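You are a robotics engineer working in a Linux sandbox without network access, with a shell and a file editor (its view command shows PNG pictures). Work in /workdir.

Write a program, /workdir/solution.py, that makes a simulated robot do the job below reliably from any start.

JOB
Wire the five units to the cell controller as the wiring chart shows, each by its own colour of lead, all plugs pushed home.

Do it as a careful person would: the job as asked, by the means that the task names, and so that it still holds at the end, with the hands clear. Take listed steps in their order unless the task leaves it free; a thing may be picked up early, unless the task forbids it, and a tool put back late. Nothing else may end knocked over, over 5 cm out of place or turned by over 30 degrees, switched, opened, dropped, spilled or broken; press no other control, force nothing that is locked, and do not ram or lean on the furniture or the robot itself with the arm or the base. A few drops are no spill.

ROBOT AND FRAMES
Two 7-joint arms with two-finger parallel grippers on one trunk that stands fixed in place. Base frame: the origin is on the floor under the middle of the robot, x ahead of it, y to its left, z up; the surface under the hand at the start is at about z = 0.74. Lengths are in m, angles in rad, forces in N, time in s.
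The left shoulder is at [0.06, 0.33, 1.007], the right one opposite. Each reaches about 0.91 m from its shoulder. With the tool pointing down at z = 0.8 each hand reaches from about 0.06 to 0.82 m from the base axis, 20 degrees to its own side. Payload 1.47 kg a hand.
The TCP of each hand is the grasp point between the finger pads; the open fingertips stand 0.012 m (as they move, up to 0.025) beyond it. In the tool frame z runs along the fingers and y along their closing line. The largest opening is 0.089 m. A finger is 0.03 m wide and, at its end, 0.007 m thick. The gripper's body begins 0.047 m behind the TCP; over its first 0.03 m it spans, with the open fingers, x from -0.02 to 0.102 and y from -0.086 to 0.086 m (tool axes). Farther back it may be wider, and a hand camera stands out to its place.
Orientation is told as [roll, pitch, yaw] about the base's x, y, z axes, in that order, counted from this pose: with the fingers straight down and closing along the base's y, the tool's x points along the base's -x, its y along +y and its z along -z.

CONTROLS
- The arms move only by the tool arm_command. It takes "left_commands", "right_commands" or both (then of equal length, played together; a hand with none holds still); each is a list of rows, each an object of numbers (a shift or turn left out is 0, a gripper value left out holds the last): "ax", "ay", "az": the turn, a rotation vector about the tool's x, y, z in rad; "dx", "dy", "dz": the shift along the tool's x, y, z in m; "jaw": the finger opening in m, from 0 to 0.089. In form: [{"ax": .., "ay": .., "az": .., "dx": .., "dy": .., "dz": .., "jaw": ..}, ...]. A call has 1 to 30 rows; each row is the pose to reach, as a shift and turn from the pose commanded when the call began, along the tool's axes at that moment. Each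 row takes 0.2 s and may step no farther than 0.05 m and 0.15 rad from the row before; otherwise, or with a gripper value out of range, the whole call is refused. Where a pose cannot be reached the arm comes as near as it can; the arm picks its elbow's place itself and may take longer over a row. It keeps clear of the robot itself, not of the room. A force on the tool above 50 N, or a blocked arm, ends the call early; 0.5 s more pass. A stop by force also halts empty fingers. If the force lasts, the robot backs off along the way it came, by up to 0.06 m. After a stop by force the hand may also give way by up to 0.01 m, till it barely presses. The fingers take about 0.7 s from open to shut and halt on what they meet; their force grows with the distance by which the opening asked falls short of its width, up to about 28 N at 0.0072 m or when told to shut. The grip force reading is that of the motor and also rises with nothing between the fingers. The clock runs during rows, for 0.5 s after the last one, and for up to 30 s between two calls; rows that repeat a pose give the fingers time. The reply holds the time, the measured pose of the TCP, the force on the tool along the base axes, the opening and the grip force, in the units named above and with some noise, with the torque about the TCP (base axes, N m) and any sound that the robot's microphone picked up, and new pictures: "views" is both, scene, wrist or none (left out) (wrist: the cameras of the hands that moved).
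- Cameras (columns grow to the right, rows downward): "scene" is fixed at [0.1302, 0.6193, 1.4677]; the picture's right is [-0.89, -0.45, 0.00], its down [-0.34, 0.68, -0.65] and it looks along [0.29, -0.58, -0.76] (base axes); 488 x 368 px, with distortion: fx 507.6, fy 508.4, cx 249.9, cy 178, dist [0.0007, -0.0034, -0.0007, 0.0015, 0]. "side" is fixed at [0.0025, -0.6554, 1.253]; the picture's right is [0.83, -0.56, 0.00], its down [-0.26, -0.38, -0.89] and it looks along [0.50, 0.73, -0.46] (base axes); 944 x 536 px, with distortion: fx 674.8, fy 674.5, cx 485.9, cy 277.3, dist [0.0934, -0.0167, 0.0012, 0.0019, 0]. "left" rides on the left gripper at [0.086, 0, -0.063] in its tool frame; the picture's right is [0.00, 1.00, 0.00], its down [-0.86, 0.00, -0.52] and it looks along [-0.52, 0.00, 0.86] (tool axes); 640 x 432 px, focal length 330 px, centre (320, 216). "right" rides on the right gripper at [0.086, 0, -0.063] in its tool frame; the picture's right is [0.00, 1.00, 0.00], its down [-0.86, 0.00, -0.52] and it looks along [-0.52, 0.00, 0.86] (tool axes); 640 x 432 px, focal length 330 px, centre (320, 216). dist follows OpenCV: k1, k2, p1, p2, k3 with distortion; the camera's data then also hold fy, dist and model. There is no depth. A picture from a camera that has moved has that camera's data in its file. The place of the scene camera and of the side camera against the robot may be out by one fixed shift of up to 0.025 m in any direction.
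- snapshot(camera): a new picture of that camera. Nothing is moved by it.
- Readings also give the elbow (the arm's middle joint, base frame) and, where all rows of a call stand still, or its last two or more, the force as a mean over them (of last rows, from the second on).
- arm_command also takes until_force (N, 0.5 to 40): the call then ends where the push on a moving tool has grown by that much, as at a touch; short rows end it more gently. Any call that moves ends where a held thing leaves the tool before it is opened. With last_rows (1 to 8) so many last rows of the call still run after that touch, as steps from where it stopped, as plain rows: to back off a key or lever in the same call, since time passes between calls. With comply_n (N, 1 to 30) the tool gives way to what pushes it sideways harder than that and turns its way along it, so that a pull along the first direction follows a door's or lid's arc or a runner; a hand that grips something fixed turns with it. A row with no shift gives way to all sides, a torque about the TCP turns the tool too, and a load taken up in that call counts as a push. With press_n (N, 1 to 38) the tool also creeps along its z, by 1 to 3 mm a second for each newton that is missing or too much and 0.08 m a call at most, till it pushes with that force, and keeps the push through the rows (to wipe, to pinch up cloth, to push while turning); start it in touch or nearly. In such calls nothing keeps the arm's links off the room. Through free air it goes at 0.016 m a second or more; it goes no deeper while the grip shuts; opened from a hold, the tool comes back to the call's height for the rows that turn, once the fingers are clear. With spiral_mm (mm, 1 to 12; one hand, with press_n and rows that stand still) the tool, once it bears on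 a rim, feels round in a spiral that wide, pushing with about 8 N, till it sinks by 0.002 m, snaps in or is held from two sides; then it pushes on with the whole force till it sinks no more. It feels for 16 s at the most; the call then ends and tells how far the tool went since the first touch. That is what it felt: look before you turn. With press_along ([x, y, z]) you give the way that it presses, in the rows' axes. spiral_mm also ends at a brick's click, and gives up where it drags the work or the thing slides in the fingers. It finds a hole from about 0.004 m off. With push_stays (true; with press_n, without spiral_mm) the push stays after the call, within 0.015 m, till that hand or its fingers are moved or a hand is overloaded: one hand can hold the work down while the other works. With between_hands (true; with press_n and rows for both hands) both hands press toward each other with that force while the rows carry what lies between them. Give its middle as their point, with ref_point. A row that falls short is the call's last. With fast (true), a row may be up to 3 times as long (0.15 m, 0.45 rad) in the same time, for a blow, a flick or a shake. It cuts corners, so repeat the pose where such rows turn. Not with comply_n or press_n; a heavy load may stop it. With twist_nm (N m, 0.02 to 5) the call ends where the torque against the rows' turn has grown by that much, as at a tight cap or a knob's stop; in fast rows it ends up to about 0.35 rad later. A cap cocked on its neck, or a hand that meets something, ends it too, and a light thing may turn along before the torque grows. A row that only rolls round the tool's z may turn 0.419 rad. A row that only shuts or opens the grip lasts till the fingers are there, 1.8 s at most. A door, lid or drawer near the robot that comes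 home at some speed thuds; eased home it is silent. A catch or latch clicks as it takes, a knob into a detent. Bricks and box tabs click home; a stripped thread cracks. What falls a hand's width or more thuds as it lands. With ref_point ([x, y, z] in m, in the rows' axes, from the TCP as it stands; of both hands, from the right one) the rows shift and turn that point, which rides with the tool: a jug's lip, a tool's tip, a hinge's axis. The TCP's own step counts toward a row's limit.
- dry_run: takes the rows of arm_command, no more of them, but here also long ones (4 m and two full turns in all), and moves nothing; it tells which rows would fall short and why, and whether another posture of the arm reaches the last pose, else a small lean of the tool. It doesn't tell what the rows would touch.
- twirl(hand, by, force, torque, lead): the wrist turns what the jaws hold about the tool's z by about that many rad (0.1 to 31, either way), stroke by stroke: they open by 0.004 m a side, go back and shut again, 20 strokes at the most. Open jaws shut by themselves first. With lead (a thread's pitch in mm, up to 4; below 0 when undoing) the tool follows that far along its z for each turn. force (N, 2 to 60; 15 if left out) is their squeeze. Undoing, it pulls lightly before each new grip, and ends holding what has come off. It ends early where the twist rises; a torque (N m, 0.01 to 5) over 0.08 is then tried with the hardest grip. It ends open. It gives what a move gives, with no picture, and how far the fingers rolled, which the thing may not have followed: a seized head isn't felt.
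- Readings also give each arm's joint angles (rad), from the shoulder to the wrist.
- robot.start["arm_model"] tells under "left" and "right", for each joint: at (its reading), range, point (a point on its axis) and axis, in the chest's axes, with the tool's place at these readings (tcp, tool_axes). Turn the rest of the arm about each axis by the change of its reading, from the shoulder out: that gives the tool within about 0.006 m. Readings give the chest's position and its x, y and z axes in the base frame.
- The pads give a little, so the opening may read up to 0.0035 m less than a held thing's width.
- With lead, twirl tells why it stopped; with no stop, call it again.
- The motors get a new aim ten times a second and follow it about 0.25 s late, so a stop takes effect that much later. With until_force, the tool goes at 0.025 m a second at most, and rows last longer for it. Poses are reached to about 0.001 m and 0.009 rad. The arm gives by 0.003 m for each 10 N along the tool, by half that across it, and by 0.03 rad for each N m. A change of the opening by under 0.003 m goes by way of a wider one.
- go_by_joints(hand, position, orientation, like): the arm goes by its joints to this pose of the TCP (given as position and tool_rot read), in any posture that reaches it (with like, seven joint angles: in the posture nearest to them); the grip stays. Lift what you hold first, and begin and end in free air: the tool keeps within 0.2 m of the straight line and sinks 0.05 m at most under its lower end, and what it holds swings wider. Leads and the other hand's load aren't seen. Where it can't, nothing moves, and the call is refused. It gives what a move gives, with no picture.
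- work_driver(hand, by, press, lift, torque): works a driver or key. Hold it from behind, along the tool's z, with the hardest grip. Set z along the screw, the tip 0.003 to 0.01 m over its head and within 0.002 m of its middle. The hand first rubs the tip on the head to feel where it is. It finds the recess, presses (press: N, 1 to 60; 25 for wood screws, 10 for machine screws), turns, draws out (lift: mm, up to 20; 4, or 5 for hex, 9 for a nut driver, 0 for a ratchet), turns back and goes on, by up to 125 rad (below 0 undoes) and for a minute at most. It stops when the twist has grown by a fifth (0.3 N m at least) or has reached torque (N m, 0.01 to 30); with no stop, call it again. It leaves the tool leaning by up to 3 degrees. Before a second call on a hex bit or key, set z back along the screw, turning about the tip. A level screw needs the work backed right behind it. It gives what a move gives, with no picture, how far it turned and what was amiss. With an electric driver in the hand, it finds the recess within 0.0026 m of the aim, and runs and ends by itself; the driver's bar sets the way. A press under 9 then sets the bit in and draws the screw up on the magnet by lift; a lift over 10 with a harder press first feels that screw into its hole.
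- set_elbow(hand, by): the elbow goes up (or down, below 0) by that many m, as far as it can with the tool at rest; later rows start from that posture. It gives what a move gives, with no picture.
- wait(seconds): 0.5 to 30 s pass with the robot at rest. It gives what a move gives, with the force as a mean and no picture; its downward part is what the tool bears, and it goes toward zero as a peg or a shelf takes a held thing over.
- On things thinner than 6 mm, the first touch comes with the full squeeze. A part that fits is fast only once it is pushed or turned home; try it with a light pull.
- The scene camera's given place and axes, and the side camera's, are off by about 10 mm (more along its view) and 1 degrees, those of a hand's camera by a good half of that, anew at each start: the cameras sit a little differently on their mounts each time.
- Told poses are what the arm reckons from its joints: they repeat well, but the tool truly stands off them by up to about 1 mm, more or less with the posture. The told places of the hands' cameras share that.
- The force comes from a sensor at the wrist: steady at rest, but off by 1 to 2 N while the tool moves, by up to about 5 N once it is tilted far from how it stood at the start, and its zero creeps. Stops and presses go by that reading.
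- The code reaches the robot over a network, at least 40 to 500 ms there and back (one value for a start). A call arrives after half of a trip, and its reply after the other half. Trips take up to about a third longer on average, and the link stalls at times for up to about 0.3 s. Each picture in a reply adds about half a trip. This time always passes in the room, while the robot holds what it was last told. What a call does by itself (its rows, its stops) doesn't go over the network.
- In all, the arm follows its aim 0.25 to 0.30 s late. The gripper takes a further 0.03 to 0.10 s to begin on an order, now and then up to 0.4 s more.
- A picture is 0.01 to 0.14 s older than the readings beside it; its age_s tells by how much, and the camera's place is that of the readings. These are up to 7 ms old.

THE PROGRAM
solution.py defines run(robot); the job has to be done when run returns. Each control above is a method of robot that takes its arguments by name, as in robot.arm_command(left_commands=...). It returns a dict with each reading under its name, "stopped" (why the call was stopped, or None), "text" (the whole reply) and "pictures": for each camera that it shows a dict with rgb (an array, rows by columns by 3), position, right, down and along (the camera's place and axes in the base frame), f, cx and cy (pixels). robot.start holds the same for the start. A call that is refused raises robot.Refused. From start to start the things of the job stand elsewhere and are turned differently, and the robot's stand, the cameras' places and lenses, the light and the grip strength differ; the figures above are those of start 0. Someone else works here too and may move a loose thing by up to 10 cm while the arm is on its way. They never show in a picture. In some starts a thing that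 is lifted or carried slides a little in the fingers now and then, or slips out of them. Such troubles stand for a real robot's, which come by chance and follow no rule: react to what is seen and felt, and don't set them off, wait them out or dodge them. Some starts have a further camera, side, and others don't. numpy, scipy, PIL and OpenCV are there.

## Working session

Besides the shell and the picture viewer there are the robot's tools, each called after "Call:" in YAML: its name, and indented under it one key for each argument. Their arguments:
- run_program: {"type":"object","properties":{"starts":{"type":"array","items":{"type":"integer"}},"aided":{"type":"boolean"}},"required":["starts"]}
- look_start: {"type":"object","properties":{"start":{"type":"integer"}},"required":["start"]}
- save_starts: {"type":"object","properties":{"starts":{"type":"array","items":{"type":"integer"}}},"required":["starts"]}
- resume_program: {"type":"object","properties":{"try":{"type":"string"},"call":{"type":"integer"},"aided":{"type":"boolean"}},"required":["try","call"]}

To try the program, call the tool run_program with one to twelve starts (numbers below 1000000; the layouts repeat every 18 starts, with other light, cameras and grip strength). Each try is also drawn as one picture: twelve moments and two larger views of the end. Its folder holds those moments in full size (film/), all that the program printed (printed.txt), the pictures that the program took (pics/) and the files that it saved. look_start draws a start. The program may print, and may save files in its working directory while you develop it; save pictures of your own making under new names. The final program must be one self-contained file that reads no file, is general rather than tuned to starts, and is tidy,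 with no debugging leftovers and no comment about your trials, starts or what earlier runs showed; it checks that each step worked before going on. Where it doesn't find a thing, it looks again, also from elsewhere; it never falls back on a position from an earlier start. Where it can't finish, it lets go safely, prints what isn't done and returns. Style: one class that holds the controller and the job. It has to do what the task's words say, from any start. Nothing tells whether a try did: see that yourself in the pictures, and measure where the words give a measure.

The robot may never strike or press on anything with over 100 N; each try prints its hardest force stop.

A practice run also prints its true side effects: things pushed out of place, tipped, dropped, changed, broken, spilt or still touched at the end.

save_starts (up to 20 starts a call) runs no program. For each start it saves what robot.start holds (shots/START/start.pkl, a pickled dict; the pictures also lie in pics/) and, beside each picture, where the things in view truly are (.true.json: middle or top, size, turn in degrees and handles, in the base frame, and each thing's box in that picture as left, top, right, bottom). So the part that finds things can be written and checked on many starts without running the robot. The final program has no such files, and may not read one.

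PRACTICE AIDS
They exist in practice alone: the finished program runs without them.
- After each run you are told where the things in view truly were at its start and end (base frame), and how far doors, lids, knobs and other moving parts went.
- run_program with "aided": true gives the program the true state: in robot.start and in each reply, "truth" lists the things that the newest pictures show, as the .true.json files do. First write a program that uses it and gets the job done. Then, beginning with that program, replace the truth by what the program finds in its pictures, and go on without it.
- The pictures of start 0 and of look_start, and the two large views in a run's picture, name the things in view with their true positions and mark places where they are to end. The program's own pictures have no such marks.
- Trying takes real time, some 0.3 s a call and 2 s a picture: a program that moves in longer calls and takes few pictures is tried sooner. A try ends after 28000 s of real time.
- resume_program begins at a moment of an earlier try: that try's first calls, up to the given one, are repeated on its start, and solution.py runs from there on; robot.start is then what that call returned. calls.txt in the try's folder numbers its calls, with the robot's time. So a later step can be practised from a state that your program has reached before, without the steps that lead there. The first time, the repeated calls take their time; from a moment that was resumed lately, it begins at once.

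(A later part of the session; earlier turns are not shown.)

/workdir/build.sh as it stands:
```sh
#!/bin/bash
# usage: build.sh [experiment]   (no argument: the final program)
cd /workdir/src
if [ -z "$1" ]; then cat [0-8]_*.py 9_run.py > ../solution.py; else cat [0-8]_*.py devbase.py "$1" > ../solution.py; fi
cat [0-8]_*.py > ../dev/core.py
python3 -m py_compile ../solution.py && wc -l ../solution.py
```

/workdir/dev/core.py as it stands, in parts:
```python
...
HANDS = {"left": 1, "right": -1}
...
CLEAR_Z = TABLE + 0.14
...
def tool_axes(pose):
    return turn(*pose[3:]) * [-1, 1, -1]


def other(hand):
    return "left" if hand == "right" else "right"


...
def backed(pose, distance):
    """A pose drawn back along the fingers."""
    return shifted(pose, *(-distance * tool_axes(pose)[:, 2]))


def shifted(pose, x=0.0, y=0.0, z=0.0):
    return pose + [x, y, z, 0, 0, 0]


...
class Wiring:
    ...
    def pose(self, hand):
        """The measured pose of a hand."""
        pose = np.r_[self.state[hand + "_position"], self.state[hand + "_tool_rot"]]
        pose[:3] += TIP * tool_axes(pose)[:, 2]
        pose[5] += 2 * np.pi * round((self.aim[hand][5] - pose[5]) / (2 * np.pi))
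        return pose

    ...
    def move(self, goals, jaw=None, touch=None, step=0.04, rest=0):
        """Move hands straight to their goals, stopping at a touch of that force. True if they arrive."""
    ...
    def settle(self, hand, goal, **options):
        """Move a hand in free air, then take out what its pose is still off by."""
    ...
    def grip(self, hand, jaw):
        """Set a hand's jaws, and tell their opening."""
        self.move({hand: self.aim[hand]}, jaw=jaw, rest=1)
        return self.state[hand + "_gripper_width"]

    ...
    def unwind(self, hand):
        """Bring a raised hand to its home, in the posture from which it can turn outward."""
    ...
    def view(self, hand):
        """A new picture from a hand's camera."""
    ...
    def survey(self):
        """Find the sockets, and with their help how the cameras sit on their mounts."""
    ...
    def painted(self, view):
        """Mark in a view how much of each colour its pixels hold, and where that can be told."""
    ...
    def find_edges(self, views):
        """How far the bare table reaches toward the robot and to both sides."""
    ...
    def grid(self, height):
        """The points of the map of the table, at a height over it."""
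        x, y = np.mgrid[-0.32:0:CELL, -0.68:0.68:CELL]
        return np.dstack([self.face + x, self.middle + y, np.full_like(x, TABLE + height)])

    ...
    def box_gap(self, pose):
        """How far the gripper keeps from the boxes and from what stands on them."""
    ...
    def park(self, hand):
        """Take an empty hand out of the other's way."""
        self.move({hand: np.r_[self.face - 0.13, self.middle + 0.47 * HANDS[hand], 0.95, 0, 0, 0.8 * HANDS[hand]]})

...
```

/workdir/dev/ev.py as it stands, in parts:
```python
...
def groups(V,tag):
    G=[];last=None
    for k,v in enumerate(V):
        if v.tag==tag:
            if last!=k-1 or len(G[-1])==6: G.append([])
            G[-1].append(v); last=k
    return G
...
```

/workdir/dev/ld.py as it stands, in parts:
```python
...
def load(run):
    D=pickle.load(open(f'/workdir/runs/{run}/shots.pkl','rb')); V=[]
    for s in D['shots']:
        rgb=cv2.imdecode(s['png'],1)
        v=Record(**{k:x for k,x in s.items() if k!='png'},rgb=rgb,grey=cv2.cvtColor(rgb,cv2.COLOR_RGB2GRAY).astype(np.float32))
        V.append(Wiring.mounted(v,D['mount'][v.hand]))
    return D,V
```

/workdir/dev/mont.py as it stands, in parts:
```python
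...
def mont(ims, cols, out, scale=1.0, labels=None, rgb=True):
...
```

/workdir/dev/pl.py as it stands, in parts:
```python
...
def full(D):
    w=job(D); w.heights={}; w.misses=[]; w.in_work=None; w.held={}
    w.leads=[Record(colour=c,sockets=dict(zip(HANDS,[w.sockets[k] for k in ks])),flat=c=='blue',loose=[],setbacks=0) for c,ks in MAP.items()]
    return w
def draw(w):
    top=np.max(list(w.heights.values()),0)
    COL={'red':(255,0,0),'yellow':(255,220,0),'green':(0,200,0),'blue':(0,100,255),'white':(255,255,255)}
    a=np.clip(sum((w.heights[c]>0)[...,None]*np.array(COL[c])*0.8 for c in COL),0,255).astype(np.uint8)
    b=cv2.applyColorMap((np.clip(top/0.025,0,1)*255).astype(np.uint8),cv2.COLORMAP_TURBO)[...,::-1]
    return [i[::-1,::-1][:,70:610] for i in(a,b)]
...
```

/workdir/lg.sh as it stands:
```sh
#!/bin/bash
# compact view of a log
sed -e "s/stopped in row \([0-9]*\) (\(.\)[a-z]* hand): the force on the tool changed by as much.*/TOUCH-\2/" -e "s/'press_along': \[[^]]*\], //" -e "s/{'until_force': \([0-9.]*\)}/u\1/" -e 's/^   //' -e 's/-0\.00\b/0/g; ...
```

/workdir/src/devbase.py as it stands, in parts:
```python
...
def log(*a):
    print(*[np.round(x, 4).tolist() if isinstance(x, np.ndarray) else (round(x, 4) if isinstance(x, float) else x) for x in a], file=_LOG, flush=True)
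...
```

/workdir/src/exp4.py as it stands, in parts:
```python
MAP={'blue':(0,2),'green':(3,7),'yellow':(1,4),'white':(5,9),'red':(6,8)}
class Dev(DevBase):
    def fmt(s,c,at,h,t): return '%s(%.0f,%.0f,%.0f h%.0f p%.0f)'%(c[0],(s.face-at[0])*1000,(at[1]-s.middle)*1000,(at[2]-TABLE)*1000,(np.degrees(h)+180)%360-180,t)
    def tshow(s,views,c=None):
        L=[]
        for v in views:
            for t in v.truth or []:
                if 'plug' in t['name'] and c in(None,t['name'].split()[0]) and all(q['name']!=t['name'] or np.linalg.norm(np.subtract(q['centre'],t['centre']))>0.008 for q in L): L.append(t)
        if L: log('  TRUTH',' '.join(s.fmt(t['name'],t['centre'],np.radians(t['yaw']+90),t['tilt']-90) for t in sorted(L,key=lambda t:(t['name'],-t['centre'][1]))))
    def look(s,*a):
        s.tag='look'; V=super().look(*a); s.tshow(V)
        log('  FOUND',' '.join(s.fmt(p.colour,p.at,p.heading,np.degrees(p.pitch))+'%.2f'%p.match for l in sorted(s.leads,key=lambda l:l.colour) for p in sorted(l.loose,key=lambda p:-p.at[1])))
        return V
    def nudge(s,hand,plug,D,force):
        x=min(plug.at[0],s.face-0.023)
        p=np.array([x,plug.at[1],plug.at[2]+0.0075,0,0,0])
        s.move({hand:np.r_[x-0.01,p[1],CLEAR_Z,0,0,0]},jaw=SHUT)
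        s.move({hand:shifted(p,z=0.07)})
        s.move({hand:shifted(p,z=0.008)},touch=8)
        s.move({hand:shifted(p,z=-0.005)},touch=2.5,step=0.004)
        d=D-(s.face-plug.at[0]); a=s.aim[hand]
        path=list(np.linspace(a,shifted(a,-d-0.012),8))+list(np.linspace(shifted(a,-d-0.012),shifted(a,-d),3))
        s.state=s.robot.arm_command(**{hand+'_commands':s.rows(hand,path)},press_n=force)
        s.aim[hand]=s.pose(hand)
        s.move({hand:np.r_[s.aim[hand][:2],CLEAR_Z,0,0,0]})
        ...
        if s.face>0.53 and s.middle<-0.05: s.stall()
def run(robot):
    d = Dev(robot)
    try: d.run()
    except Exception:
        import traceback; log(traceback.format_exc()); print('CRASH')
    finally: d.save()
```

```bash
cd /workdir && ./lg.sh runs/012_start14/log.txt 260 | awk '/== nudge/{p=1} p' | grep -v FOUND | grep -v "w0.088" | head -50
```

```text
== nudge w(33,-168,7 h-81 p0)
#31 t62.3 r(.4116 -.1965 .8799|0 0 0)F[.3,-.3,-.5] w0.0000 j7 -2.68   
#32 t63.6 r(.4210 -.1955 .8259|0 0 0)F[.4,.3,-.2] w0.0000 j7 -2.74   
#33 t67.1 r(.4207 -.1955 .7635|.01 0 0)F[.5,-.1,-.1] w0.0000 j7 -2.85 u8  
#34 t68.9 r(.4209 -.1954 .7540|.01 0 0)F[.0,-.3,.2] w0.0000 j7 -2.87 u2.5 TOUCH-r
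#35 t72.0 r(.3912 -.1950 .7542|0 0 0)F[-.2,-.1,.9] w0.0000 j7 -2.79 {'press_n': 5}  
#36 t73.7 r(.3921 -.1952 .8805|.01 0 0)F[.9,-.2,-.2] w0.0000 j7 -2.65   
  TRUTH b(192,156,8 h85 p-1) b(222,-275,7 h-93 p0) g(121,339,7 h76 p0) g(121,-87,7 h-92 p0) r(7,128,7 h88 p0) r(21,-301,7 h-92 p0) w(95,258,7 h93 p0) w(45,-167,7 h-84 p0) y(206,288,7 h92 p0) y(193,-140,7 h-89 p0)
== nudge r(21,-303,7 h-91 p0)
#47 t96.2 r(.4218 -.3317 .8795|0 0 0)F[.1,-.1,.2] w0.0000 j7 -2.95   
#48 t97.5 r(.4318 -.3318 .8250|0 0 0)F[.6,-.3,.1] w0.0000 j7 -3.02   
#49 t100.9 r(.4316 -.3308 .7628|.01 0 0)F[.5,-.3,-.1] w0.0000 j7 -2.94 u8  
#50 t102.7 r(.4316 -.3308 .7546|.01 0 0)F[.5,-.3,.0] w0.0000 j7 -2.85 u2.5 TOUCH-r
#51 t105.1 r(.3988 -.3301 .7542|0 -.01 0)F[.4,-.2,-.3] w0.0000 j7 -2.90 {'press_n': 3} stopped in row 7 (right hand): the force on the tool passed its limit at 50 N (the readings are from {'stopped in row 7 (right hand)': 'the force on the tool passed its limi
#52 t107.0 r(.3990 -.3310 .8804|0 -.01 0)F[.0,-.4,-.3] w0.0000 j7 -2.71   
  TRUTH b(192,156,8 h85 p-1) b(222,-275,7 h-93 p0) g(121,339,7 h76 p0) g(121,-87,7 h-92 p0) r(7,128,7 h88 p0) r(31,-301,7 h-94 p0) w(95,258,7 h93 p0) w(45,-167,7 h-84 p0) y(206,288,7 h92 p0) y(193,-140,7 h-89 p0)
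== nudge r(30,-302,7 h-93 p0)
#63 t128.5 r(.4144 -.3306 .8805|.01 0 0)F[.6,-.4,-.4] w0.0000 j7 -2.74   
#64 t129.8 r(.4243 -.3306 .8249|0 0 0)F[.5,-.8,-.4] w0.0000 j7 -2.79   
#65 t133.2 r(.4236 -.3301 .7633|0 0 0)F[.2,-.1,.0] w0.0000 j7 -2.87 u8  
#66 t135.0 r(.4234 -.3307 .7545|0 0 0)F[.5,-.1,-.5] w0.0000 j7 -2.79 u2.5 TOUCH-r
#67 t138.1 r(.3917 -.3304 .7543|0 0 0)F[-3.1,-.4,6.4] w0.0000 j7 -2.78 {'press_n': 8}  
#68 t139.9 r(.3915 -.3311 .8789|0 0 -.01)F[.0,-.1,-.1] w0.0000 j7 -2.68   
  TRUTH b(192,156,8 h85 p-1) b(222,-275,7 h-93 p0) g(121,339,7 h76 p0) g(121,-87,7 h-92 p0) r(7,128,7 h88 p0) r(43,-300,7 h-97 p0) w(95,258,7 h93 p0) w(45,-167,7 h-84 p0) y(206,288,7 h92 p0) y(193,-140,7 h-89 p0)
== nudge r(43,-301,7 h-97 p0)
#79 t160.8 r(.4026 -.3296 .8793|0 0 0)F[.3,.0,-.3] w0.0000 j7 -2.67   
#80 t162.1 r(.4120 -.3299 .8241|0 0 0)F[.5,-.6,-.1] w0.0000 j7 -2.71   
#81 t165.5 r(.4123 -.3288 .7625|0 0 0)F[.4,.0,.0] w0.0000 j7 -2.75 u8  
#82 t167.2 r(.4125 -.3288 .7545|0 0 0)F[.1,.0,1.1] w0.0000 j7 -2.75 u2.5 TOUCH-r
#83 t170.5 r(.3876 -.3281 .7543|0 0 0)F[.4,-.3,1.0] w0.0000 j7 -2.71 {'press_n': 5} stopped in row 11 (right hand): the force on the tool passed its limit at 50 N (the readings are fro {'stopped in row 11 (right hand)': 'the force on the tool passed its limit 
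#84 t172.2 r(.3876 -.3287 .8800|0 0 0)F[.4,-.2,-.3] w0.0000 j7 -2.65   
  TRUTH b(192,156,8 h85 p-1) b(222,-275,7 h-93 p0) g(121,339,7 h76 p0) g(121,-87,7 h-92 p0) r(7,128,7 h88 p0) r(56,-298,7 h-100 p0) w(95,258,7 h93 p0) w(45,-167,7 h-84 p0) y(206,288,7 h92 p0) y(193,-140,7 h-89 p0)
```

```bash
cd /workdir && grep -A200 "'at':" runs/012_start4/log.txt | grep -E "TRY|True|False|fall|range" | cut -c1-420 | sed 's/, /,/g' | head -48
```

```text
{'at': [1.10602,-0.65747,-0.43441,2.12197,-0.25936,1.62752,-2.40297],'range': [[-3.05433,3.05433],[-2.02458,2.05949],[-3.05433,3.05433],[-0.05236,3.15905],[-3.05433,3.05433],[-1.65806,3.10669],[-3.05433,3.05433]],'point': [[0.06,-0.33,0.0],[0.06,-0.33,0.0],[-0.0203,-0.4901,0.2319],[0.0164,-0.4663,0.261],[0.2794,-0.2537,0.3555],[0.2794,-0.2537,0.3555],[0.3356,-0.2024,0.2586]],
  TRY left 0.241 0.247 0.1993 True
      True [0.895,-0.869,-0.714,3.126,-0.7,0.88,-0.663] [-0.0371,0.506,1.2272] 
      True [0.909,-0.733,-0.784,3.14,-0.778,0.735,-0.639] [-0.0142,0.486,1.249] 
      True [0.923,-0.606,-0.822,3.143,-0.819,0.604,-0.621] [0.0079,0.4632,1.268] 
      True [0.923,-0.607,-0.822,3.143,-0.819,0.604,-0.621] [0.0079,0.4632,1.268] 
  TRY right 0.241 0.247 0.1993 True
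      True [0.318,-0.759,0.176,3.157,0.182,0.752,-1.23] [-0.0989,-0.373,1.255] 
      True [1.176,-0.995,-1.147,3.093,-1.11,1.019,-0.422] [0.0139,-0.5641,1.1851] 
      True [1.213,-0.904,-1.236,3.094,-1.192,0.923,-0.389] [0.0291,-0.553,1.2019] 
      True [1.211,-0.904,-1.236,3.094,-1.194,0.923,-0.391] [0.0291,-0.553,1.2019] 
  TRY left 0.21 0.23 0.1805 True
      True [1.157,-1.15,-0.927,3.157,-0.925,1.14,-0.368] [-0.0037,0.5801,1.1551] 
      True [1.304,-1.25,-1.225,3.15,-1.225,1.246,-0.227] [0.0359,0.606,1.117] 
      True [1.326,-1.175,-1.323,3.152,-1.323,1.173,-0.202] [0.0451,0.6,1.1318] 
      True [1.325,-1.176,-1.321,3.152,-1.323,1.173,-0.204] [0.0451,0.6,1.1318] 
  TRY right 0.21 0.23 0.1805 True
      True [1.157,-1.154,-0.927,3.157,-0.923,1.148,-0.372] [-0.0041,-0.5799,1.1549] 
      True [1.295,-1.262,-1.225,3.15,-1.222,1.262,-0.239] [0.033,-0.6069,1.113] 
      True [1.318,-1.185,-1.326,3.152,-1.323,1.185,-0.215] [0.043,-0.601,1.1289] 
      True [1.316,-1.187,-1.326,3.152,-1.323,1.187,-0.215] [0.0421,-0.601,1.129] 
   #127 dry left hand would fall short: row 1 (row 1: joint 2,4 at its end (1 is at the shoulder); short by 0.021 m and 0.0 rad; another posture of the arm reaches the last pose)
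  TRY left 0.225 0.3 0.168 False
      True [0.962,-1.688,-1.239,3.149,-1.23,1.688,-0.569] [-0.0671,0.5989,0.9899] 
      True [0.981,-2.004,-1.492,3.159,-1.478,2.0,-0.536] [-0.045,0.5819,0.8883] 
      False [0.981,-2.016,-1.51,3.159,-1.494,2.014,-0.536] [-0.0442,0.5799,0.8839] t: 238.4 | left_position: [0.2262,0.2986,0.7891] | left_tool_rot: [0.005,0.004,1.602] | left_force: [0.2,0.0,-0.2] | left_torque: [-0.01,0.04,0.0] | left_gripper_width: 0.0216 | left_gripper_force: 0.0 | left_joint angles: [0.981,-2.016,-1.51,3.159,-1.494,2.014,-0.536] | left_elbow: [-0.0442,0.5799,
      False [0.974,-2.011,-1.522,3.161,-1.506,2.009,-0.541] [-0.046,0.5799,0.8848] t: 239.4 | left_position: [0.2263,0.2987,0.7872] | left_tool_rot: [0.005,0.002,1.602] | left_force: [0.1,0.0,-0.1] | left_torque: [0.0,0.02,0.0] | left_gripper_width: 0.0216 | left_gripper_force: 0.0 | left_joint angles: [0.974,-2.011,-1.522,3.161,-1.506,2.009,-0.541] | left_elbow: [-0.046,0.5799,0.
   #133 dry right hand would fall short: row 1 (row 1: joint 2,4 at its end (1 is at the shoulder); short by 0.019 m and 0.0 rad; another posture of the arm reaches the last pose)
  TRY right 0.225 0.3 0.168 False
      True [0.956,-1.695,-1.237,3.149,-1.229,1.698,-0.579] [-0.068,-0.5979,0.988] 
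      True [0.969,-2.021,-1.517,3.161,-1.501,2.025,-0.55] [-0.0471,-0.5781,0.882] 
      False [0.97,-2.019,-1.515,3.161,-1.501,2.023,-0.548] [-0.0459,-0.5779,0.8819] t: 245.5 | left_position: [0.2252,0.3,0.9047] | left_tool_rot: [0.002,0.0,1.602] | left_force: [0.4,0.0,-0.2] | left_torque: [0.01,0.06,-0.01] | left_gripper_width: 0.0216 | left_gripper_force: 0.1 | left_joint angles: [1.262,-1.73,-0.768,2.937,-0.801,1.874,-0.424] | left_elbow: [0.005,0.622,0.998] | 
      False [0.953,-2.004,-1.59,3.163,-1.573,2.011,-0.564] [-0.051,-0.5772,0.883] t: 246.5 | left_position: [0.2252,0.2999,0.9047] | left_tool_rot: [0.002,0.0,1.602] | left_force: [0.2,0.0,-0.1] | left_torque: [0.0,0.04,0.0] | left_gripper_width: 0.0216 | left_gripper_force: 0.0 | left_joint angles: [1.262,-1.73,-0.768,2.937,-0.801,1.874,-0.424] | left_elbow: [0.005,0.622,0.998] | 
  TRY left 0.215 0.42 0.1795 True
      True [0.353,-1.723,-1.276,3.105,-1.279,1.738,-1.223] [-0.1972,0.4781,0.978] 
      True [0.302,-1.693,-1.417,3.131,-1.419,1.698,-1.248] [-0.2031,0.4658,0.979] 
      True [0.281,-1.646,-1.524,3.142,-1.524,1.651,-1.26] [-0.2059,0.461,0.9872] 
      True [0.279,-1.648,-1.524,3.142,-1.525,1.651,-1.26] [-0.2059,0.461,0.9872] 
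  TRY right 0.215 0.42 0.1795 True
      True [0.339,-1.67,-1.253,3.108,-1.255,1.688,-1.237] [-0.2,-0.4739,0.994] 
      True [0.295,-1.623,-1.386,3.135,-1.388,1.628,-1.257] [-0.206,-0.4639,1.0009] 
      True [0.278,-1.592,-1.494,3.143,-1.494,1.597,-1.264] [-0.2069,-0.461,1.005] 
      True [0.278,-1.592,-1.494,3.145,-1.496,1.597,-1.264] [-0.2069,-0.461,1.005] 
```

```bash
cd /workdir && python3 - <<'E'
s=open('src/exp4.py').read()
a=s.index('    def nudge'); b=s.index('def run(robot)')
s=s[:a]+'''    def nudge(s,hand,plug,D,jaw,lean):
        yaw=(plug.heading)%np.pi-np.pi/2
        for off in np.arange(0,0.012,0.001):
            p=np.r_[plug.at,0,lean,yaw]; ax=tool_axes(p); p[:3]+=ax@[off,0,-0.0046]
            if s.box_gap(p)>0.002: break
        log('  off',off,'gap',s.box_gap(p))
        h=backed(p,0.085)
        s.move({hand:np.r_[h[:2],CLEAR_Z,h[3:]]},jaw=0.04)
        s.move({hand:h})
        s.move({hand:backed(p,0.03)})
        s.settle(hand,backed(p,0.008),touch=8)
        s.move({hand:backed(p,-0.001)},touch=2.5,step=0.003)
        log('  short',(s.pose(hand)-p)[:3]@ax*1000)
        log('  width',s.grip(hand,jaw),s.state[hand+'_gripper_force'])
        d=D-(s.face-plug.at[0])
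        s.move({hand:shifted(s.aim[hand],-0.008,0,0.02)},touch=5)
        s.tag='pre'; s.tshow([s.view(hand)],plug.colour)
        s.move({hand:shifted(p,-d,0,0.02)},touch=5)
        s.tshow([s.view(hand)],plug.colour)
        s.move({hand:shifted(p,-d,0,0.0)},touch=2.5)
        s.grip(hand,0.04)
        s.move({hand:backed(s.aim[hand],0.05)})
        s.move({hand:np.r_[s.aim[hand][:2],CLEAR_Z,0,0,0]})
    def run(s):
        for hand in HANDS: s.unwind(hand)
        s.tag='survey'; s.survey()
        s.leads=[Record(colour=c,sockets=dict(zip(HANDS,[s.sockets[k] for k in ks])),flat=c=='blue',loose=[],setbacks=0) for c,ks in MAP.items()]
        done=[]
        for k in range(4):
            s.look()
            P=[p for l in s.leads for p in l.loose[:2] if s.face-p.at[0]<0.045]
            if not P: break
            p=max(P,key=lambda p:s.face-p.at[0])
            h='left' if p.at[1]>s.middle else 'right'
            log('== nudge',s.fmt(p.colour,p.at,p.heading,0)); s.park(other(h)); s.nudge(h,p,0.065,(0.0,0.026,0.026,0)[k],-0.35)
        else: s.look()
'''+s[b:]
open('src/exp4.py','w').write(s)
E
./build.sh exp4.py
```

```text
1021 ../solution.py
```

Call:
run_program:
  starts: [4,14]
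  aided: true

```text
start 4: the program ran to its end; ended at 209 s after 126 calls; force stops 0; side effects: none; picture: runs/013_start4/film.png
truly, at the start (base frame, m): blue lead middle [0.324, -0.003, 0.743]; blue plug middle [0.331, 0.214, 0.747], turned -2.0 degrees; blue plug middle [0.317, -0.219, 0.747], turned 178.0 degrees; yellow lead middle [0.364, -0.012, 0.743]; yellow plug middle [0.368, 0.203, 0.747], turned -1.0 degrees; yellow plug middle [0.36, -0.226, 0.747], turned 179.0 degrees; green lead middle [0.53, 0.087, 0.743]; green plug middle [0.522, 0.302, 0.747], turned 2.0 degrees; green plug middle [0.539, -0.127, 0.747], turned -178.0 degrees; red lead middle [0.486, -0.132, 0.743]; red plug middle [0.419, 0.072, 0.747], turned 23.0 degrees; red plug middle [0.53, -0.342, 0.747], turned -170.0 degrees; white lead middle [0.488, -0.018, 0.743]; white plug middle [0.439, 0.191, 0.747], turned 14.0 degrees; white plug middle [0.542, -0.226, 0.747], turned -166.0 degrees; wiring chart middle [0.822, 0.072, 0.873], turned -86.0 degrees
truly, at the end (base frame, m): blue lead middle [0.324, -0.003, 0.743]; blue plug middle [0.331, 0.214, 0.747], turned -2.0 degrees; blue plug middle [0.317, -0.219, 0.747], turned 178.0 degrees; yellow lead middle [0.364, -0.012, 0.743]; yellow plug middle [0.368, 0.203, 0.747], turned -1.0 degrees; yellow plug middle [0.36, -0.226, 0.747], turned 179.0 degrees; green lead middle [0.495, 0.091, 0.745]; green plug middle [0.49, 0.305, 0.747], turned 6.0 degrees; green plug middle [0.471, -0.122, 0.748], turned 169.0 degrees; red lead middle [0.46, -0.129, 0.743]; red plug middle [0.418, 0.08, 0.747], turned 20.0 degrees; red plug middle [0.489, -0.342, 0.747], turned -172.0 degrees; white lead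 middle [0.477, -0.015, 0.743]; white plug middle [0.438, 0.195, 0.747], turned 14.0 degrees; white plug middle [0.489, -0.228, 0.747], turned -178.0 degrees

start 14: the program ran to its end; ended at 182 s after 102 calls; force stops 0; side effects: none; picture: runs/013_start14/film.png
truly, at the start (base frame, m): blue lead middle [0.244, -0.087, 0.745]; blue plug middle [0.262, 0.128, 0.748], turned -5.0 degrees; blue plug middle [0.232, -0.303, 0.747], turned 177.0 degrees; yellow lead middle [0.254, 0.046, 0.743]; yellow plug middle [0.248, 0.26, 0.747], turned 2.0 degrees; yellow plug middle [0.261, -0.168, 0.747], turned -179.0 degrees; green lead middle [0.323, 0.099, 0.743]; green plug middle [0.333, 0.311, 0.747], turned -14.0 degrees; green plug middle [0.333, -0.115, 0.747], turned 178.0 degrees; red lead middle [0.44, -0.115, 0.743]; red plug middle [0.447, 0.1, 0.747], turned -2.0 degrees; red plug middle [0.433, -0.329, 0.747], turned 178.0 degrees; white lead middle [0.385, 0.017, 0.743]; white plug middle [0.359, 0.23, 0.747], turned 3.0 degrees; white plug middle [0.421, -0.195, 0.747], turned -170.0 degrees; wiring chart middle [0.69, 0.092, 0.873], turned -86.0 degrees
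truly, at the end (base frame, m): blue lead middle [0.244, -0.087, 0.745]; blue plug middle [0.262, 0.128, 0.748], turned -5.0 degrees; blue plug middle [0.232, -0.303, 0.747], turned 177.0 degrees; yellow lead middle [0.254, 0.046, 0.743]; yellow plug middle [0.248, 0.26, 0.747], turned 2.0 degrees; yellow plug middle [0.261, -0.168, 0.747], turned -179.0 degrees; green lead middle [0.323, 0.099, 0.743]; green plug middle [0.333, 0.311, 0.747], turned -14.0 degrees; green plug middle [0.333, -0.115, 0.747], turned 178.0 degrees; red lead middle [0.395, -0.12, 0.743]; red plug middle [0.389, 0.094, 0.747], turned -1.0 degrees; red plug middle [0.388, -0.333, 0.747], turned 174.0 degrees; white lead middle [0.374, 0.017, 0.743]; white plug middle [0.359, 0.232, 0.747], turned 5.0 degrees; white plug middle [0.389, -0.196, 0.747], turned -172.0 degrees
```

```bash
cd /workdir; for r in runs/013_start4 runs/013_start14; do ./lg.sh $r/log.txt 260 | awk '/== nudge/{p=1} p' | grep -v FOUND | grep -v "w0.088" | grep -E "==|off|short|width|TRUTH|TOUCH|stopped" | cut -c1-250; done
```

```text
== nudge g(33,379,7 h91 p0)
  off .0 gap .0265
  short [-.1061,-.1848,.6001]
  width .0304 27.8
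  TRUTH g(41,379,27 h93 p1) g(16,-50,7 h-88 p0)
  TRUTH g(64,378,28 h93 p1) g(16,-47,7 h-87 p0)
  TRUTH b(224,291,7 h88 p0) b(238,-142,7 h-92 p0) g(65,379,7 h93 p0) g(16,-47,7 h-87 p0) r(136,149,7 h113 p0) r(25,-265,7 h-80 p0) w(116,268,7 h104 p0) w(13,-149,7 h-76 p0) y(187,280,7 h89 p0) y(195,-149,7 h-91 p0)
== nudge r(24,-264,7 h-78 p0)
  off .0 gap .0076
#60 t105.0 r(.5299 -.3412 .7501|0 -.35 .20)F[.3,.2,.0] w0.0405 j7 -2.50 u2.5 TOUCH-r
  short [.2916,.0612,1.7143]
  width .0299 11.0
  TRUTH r(136,149,7 h113 p0) r(32,-263,26 h-80 p1)
  TRUTH r(137,151,7 h114 p0) r(66,-263,28 h-80 p1)
  TRUTH b(224,291,7 h88 p0) b(238,-142,7 h-92 p0) g(65,379,7 h93 p0) g(16,-47,7 h-87 p0) r(137,154,7 h115 p0) r(66,-265,7 h-83 p0) w(116,268,7 h104 p0) w(13,-149,7 h-76 p0) y(187,280,7 h89 p0) y(195,-149,7 h-91 p0)
== nudge g(15,-46,7 h-86 p0)
  off .001 gap .0025
  short [-.6555,.3059,1.3406]
  width .0299 10.2
  TRUTH g(65,380,7 h94 p0) g(24,-46,26 h-87 p2)
  TRUTH g(65,380,7 h94 p0) g(66,-46,27 h-88 p2)
#90 t154.0 r(.4877 -.1231 .7521|0 -.35 .06)F[.1,.4,.1] w0.0299 j7 -2.59 u2.5 TOUCH-r
  TRUTH b(224,291,7 h88 p0) b(238,-142,7 h-92 p0) g(65,382,7 h96 p0) g(66,-46,8 h-89 p0) r(137,154,7 h115 p0) r(66,-265,7 h-83 p0) w(116,268,7 h104 p0) w(13,-149,7 h-76 p0) y(187,280,7 h89 p0) y(195,-149,7 h-91 p0)
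== nudge w(12,-149,7 h-76 p0)
  off .008 gap .0024
  short [-.7339,.3769,1.2619]
  width .0299 27.6
  TRUTH w(116,268,7 h104 p0) w(21,-148,26 h-77 p2)
  TRUTH w(116,270,7 h103 p0) w(66,-149,27 h-77 p2)
#114 t193.1 r(.4824 -.2273 .7524|.01 -.35 .24)F[.0,.0,-.6] w0.0299 j7 -2.23 u2.5 TOUCH-r
  TRUTH b(224,291,7 h88 p0) b(238,-142,7 h-92 p0) g(65,382,7 h96 p0) g(84,-45,8 h-101 p0) r(137,157,7 h110 p0) r(66,-265,7 h-82 p0) w(117,272,7 h104 p0) w(66,-151,7 h-88 p0) y(187,280,7 h89 p0) y(195,-149,7 h-91 p0)
== nudge w(33,-168,7 h-80 p0)
  off .0 gap .0175
  short [-.3412,-.5009,1.0674]
  width .0301 27.5
  TRUTH w(95,257,7 h94 p0) w(41,-168,27 h-81 p1)
  TRUTH w(95,257,7 h94 p0) w(65,-168,28 h-81 p1)
  TRUTH b(192,156,8 h85 p-1) b(222,-275,7 h-93 p0) g(121,339,7 h76 p0) g(121,-87,7 h-92 p0) r(7,128,7 h88 p0) r(21,-301,7 h-92 p0) w(95,260,7 h95 p0) w(65,-168,7 h-82 p0) y(206,288,7 h92 p0) y(193,-140,7 h-89 p0)
== nudge r(21,-303,7 h-91 p0)
  off .0 gap .0084
  short [.9685,-.3253,1.1217]
  width .0301 11.2
  TRUTH r(7,125,7 h88 p0) r(29,-302,27 h-92 p0)
  TRUTH r(7,121,7 h87 p0) r(65,-303,28 h-92 p0)
  TRUTH b(192,156,8 h85 p-1) b(222,-275,7 h-93 p0) g(121,339,7 h76 p0) g(121,-87,7 h-92 p0) r(7,122,7 h87 p0) r(66,-302,7 h-93 p0) w(95,260,7 h95 p0) w(65,-168,7 h-82 p0) y(206,288,7 h92 p0) y(193,-140,7 h-89 p0)
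== nudge r(8,121,7 h86 p0)
  off .009 gap .002
  short [.7004,.187,1.19]
  width .0304 11.1
  TRUTH r(15,122,27 h88 p2) r(66,-303,7 h-95 p0)
  TRUTH r(65,122,28 h87 p2) r(66,-304,7 h-96 p0)
#90 t165.4 l(.3788 .0951 .7490|0 -.35 -.08)F[.2,.0,.2] w0.0304 j7 -1.53 u2.5 TOUCH-l
  TRUTH b(192,156,8 h85 p-1) b(222,-275,7 h-93 p0) g(121,339,7 h76 p0) g(121,-87,7 h-92 p0) r(65,122,7 h89 p0) r(66,-305,7 h-96 p0) w(95,260,7 h95 p0) w(65,-168,7 h-82 p0) y(206,288,7 h92 p0) y(193,-140,7 h-89 p0)
```

```bash
cd /workdir && cat > dev/mp.py <<'E'
from pl import *
ims=[];lab=[]
for a in sys.argv[1:]:
    r,k=a.split(':'); D,V=load(r); w=full(D); G=groups(V,'look')
    w.views_from=lambda *a:G[0]; w.find_edges([w.painted(v) for v in G[0]])
    w.views_from=lambda *a:G[int(k)]; w.look(); ims+=draw(w); lab+=[a,'']
mont(ims,2,'/workdir/tmp/a.png',1.6,labels=lab)
E
cd dev && python3 mp.py 011_start11:-1 011_start7:6 011_start0:-2 011_start12:0 011_start10:0
```

```text
(no output)
```

View /workdir/tmp/a.png

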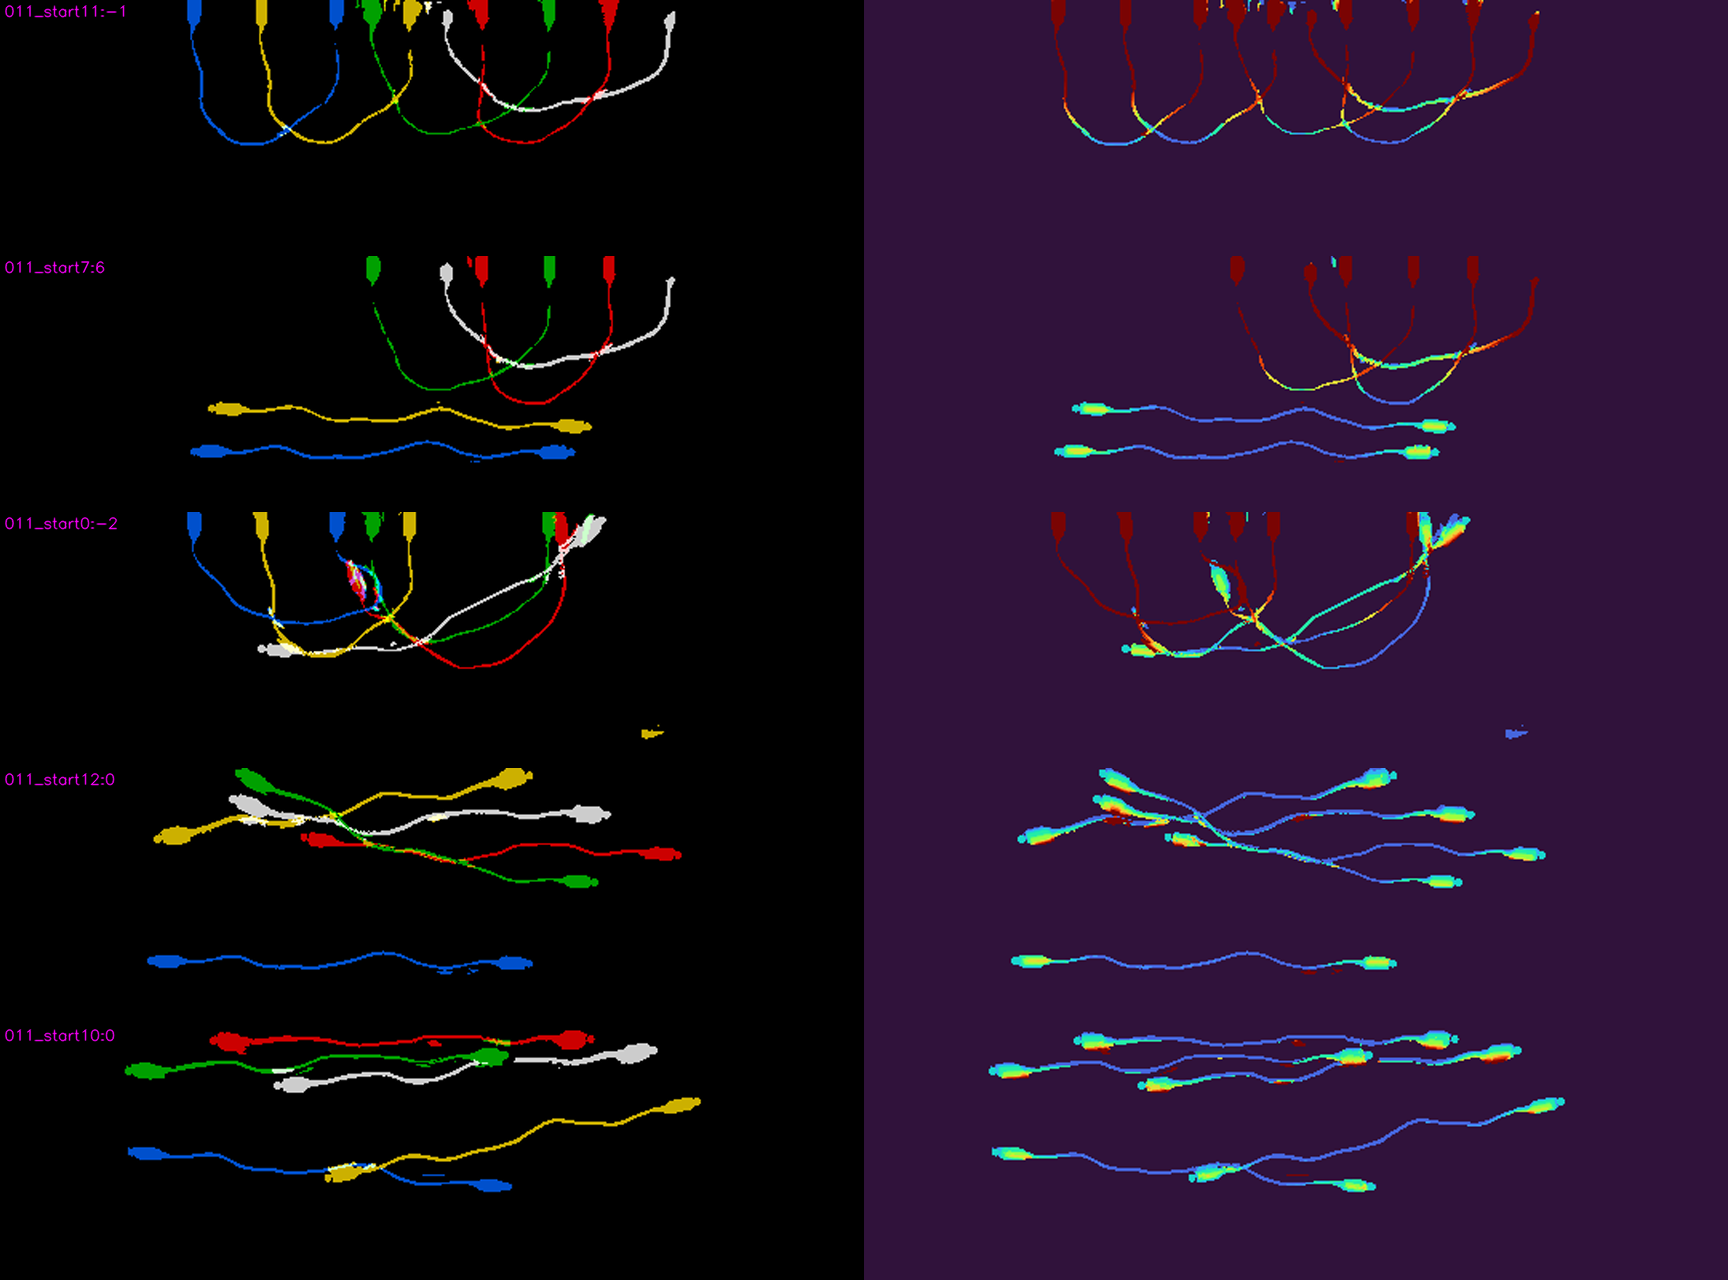

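```bash
cd /workdir && python3 - <<'E'
import re,glob
for f in sorted(glob.glob('runs/011*/log.txt')):
    L=open(f).read().split('\n'); out=[]
    for k,l in enumerate(L):
        if 'TAKE' in l and 'True' in l:
            m=re.search(r'\|(\S+) (\S+) (\S+)\)',L[k-1]); 
            if abs(float(m.group(1)))>0.05: 
                w2=[re.search(l.split()[1][0]+r'\([^)]*\)F\[[^]]*\] w(\S+)',x) for x in L[k+1:k+8]]
                out.append((round(abs(float(m.group(1)))*57.3),l.split()[3],[w.group(1) for w in w2 if w][:3]))
    print(f,out)
E
cat > dev/lp.py <<'E'
from pl import *
from scipy.spatial import cKDTree
D,V=load('011_start11'); w=full(D); G=groups(V,'look')
w.find_edges([w.painted(v) for v in G[0]]); w.views_from=lambda *a:G[-1]; w.look()
for n,L in((2.5,0.46),(3,0.46),(3,0.47),(2.5,0.45),(3,0.45)):
  o=[]
  for l in w.leads:
    P=w.grid(0)[w.heights[l.colour]>0][:,:2]; P=P[P[:,0]<w.face-0.045]
    a,b=[l.sockets[h].at for h in HANDS]; t=np.linspace(0,np.pi,200)
    for depth in np.arange(0.05,0.25,0.001):
        C=np.c_[w.face-depth*np.sin(t)**(2/n),(a[1]+b[1])/2+(a[1]-b[1])/2*np.sign(np.cos(t))*np.abs(np.cos(t))**(2/n)]
        if np.linalg.norm(np.diff(C,axis=0),axis=1).sum()>L: break
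    d=cKDTree(C).query(P)[0]; o.append('%s span %.3f depth %.3f/%.3f err %.1f/%.1f'%(l.colour[0],a[1]-b[1],depth,w.face-P[:,0].min(),d.mean()*1000,np.percentile(d,98)*1000))
  print(n,L,' | '.join(o))
E
cd dev && python3 lp.py
```

```text
runs/011_start0/log.txt [(5, '0.0152', ['0.0152'])]
runs/011_start10/log.txt [(24, '0.0177', ['0.0161', '0.0161', '0.0161'])]
runs/011_start11/log.txt [(22, '0.0172', ['0.0164', '0.0164', '0.0164'])]
runs/011_start12/log.txt []
runs/011_start14/log.txt []
runs/011_start7/log.txt []
2.5 0.46 b span 0.178 depth 0.186/0.182 err 6.8/19.4 | g span 0.221 depth 0.169/0.168 err 5.8/17.1 | y span 0.185 depth 0.183/0.180 err 6.4/20.3 | w span 0.278 depth 0.143/0.140 err 7.4/19.4 | r span 0.157 depth 0.194/0.180 err 10.6/27.2
3 0.46 b span 0.178 depth 0.179/0.182 err 5.6/17.6 | g span 0.221 depth 0.162/0.168 err 5.9/18.1 | y span 0.185 depth 0.177/0.180 err 5.6/20.8 | w span 0.278 depth 0.134/0.140 err 5.7/13.6 | r span 0.157 depth 0.188/0.180 err 9.7/25.6
3 0.47 b span 0.178 depth 0.185/0.182 err 6.6/22.7 | g span 0.221 depth 0.167/0.168 err 6.9/21.9 | y span 0.185 depth 0.182/0.180 err 6.4/24.2 | w span 0.278 depth 0.140/0.140 err 7.8/19.5 | r span 0.157 depth 0.193/0.180 err 10.4/30.0
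2.5 0.45 b span 0.178 depth 0.180/0.182 err 6.3/14.3 | g span 0.221 depth 0.163/0.168 err 5.3/13.1 | y span 0.185 depth 0.178/0.180 err 6.3/17.1 | w span 0.278 depth 0.136/0.140 err 5.3/13.0 | r span 0.157 depth 0.188/0.180 err 10.1/25.0
3 0.45 b span 0.178 depth 0.174/0.182 err 5.9/14.0 | g span 0.221 depth 0.156/0.168 err 5.6/14.5 | y span 0.185 depth 0.171/0.180 err 6.1/16.2 | w span 0.278 depth 0.128/0.140 err 4.8/12.5 | r span 0.157 depth 0.182/0.180 err 9.1/22.2
```

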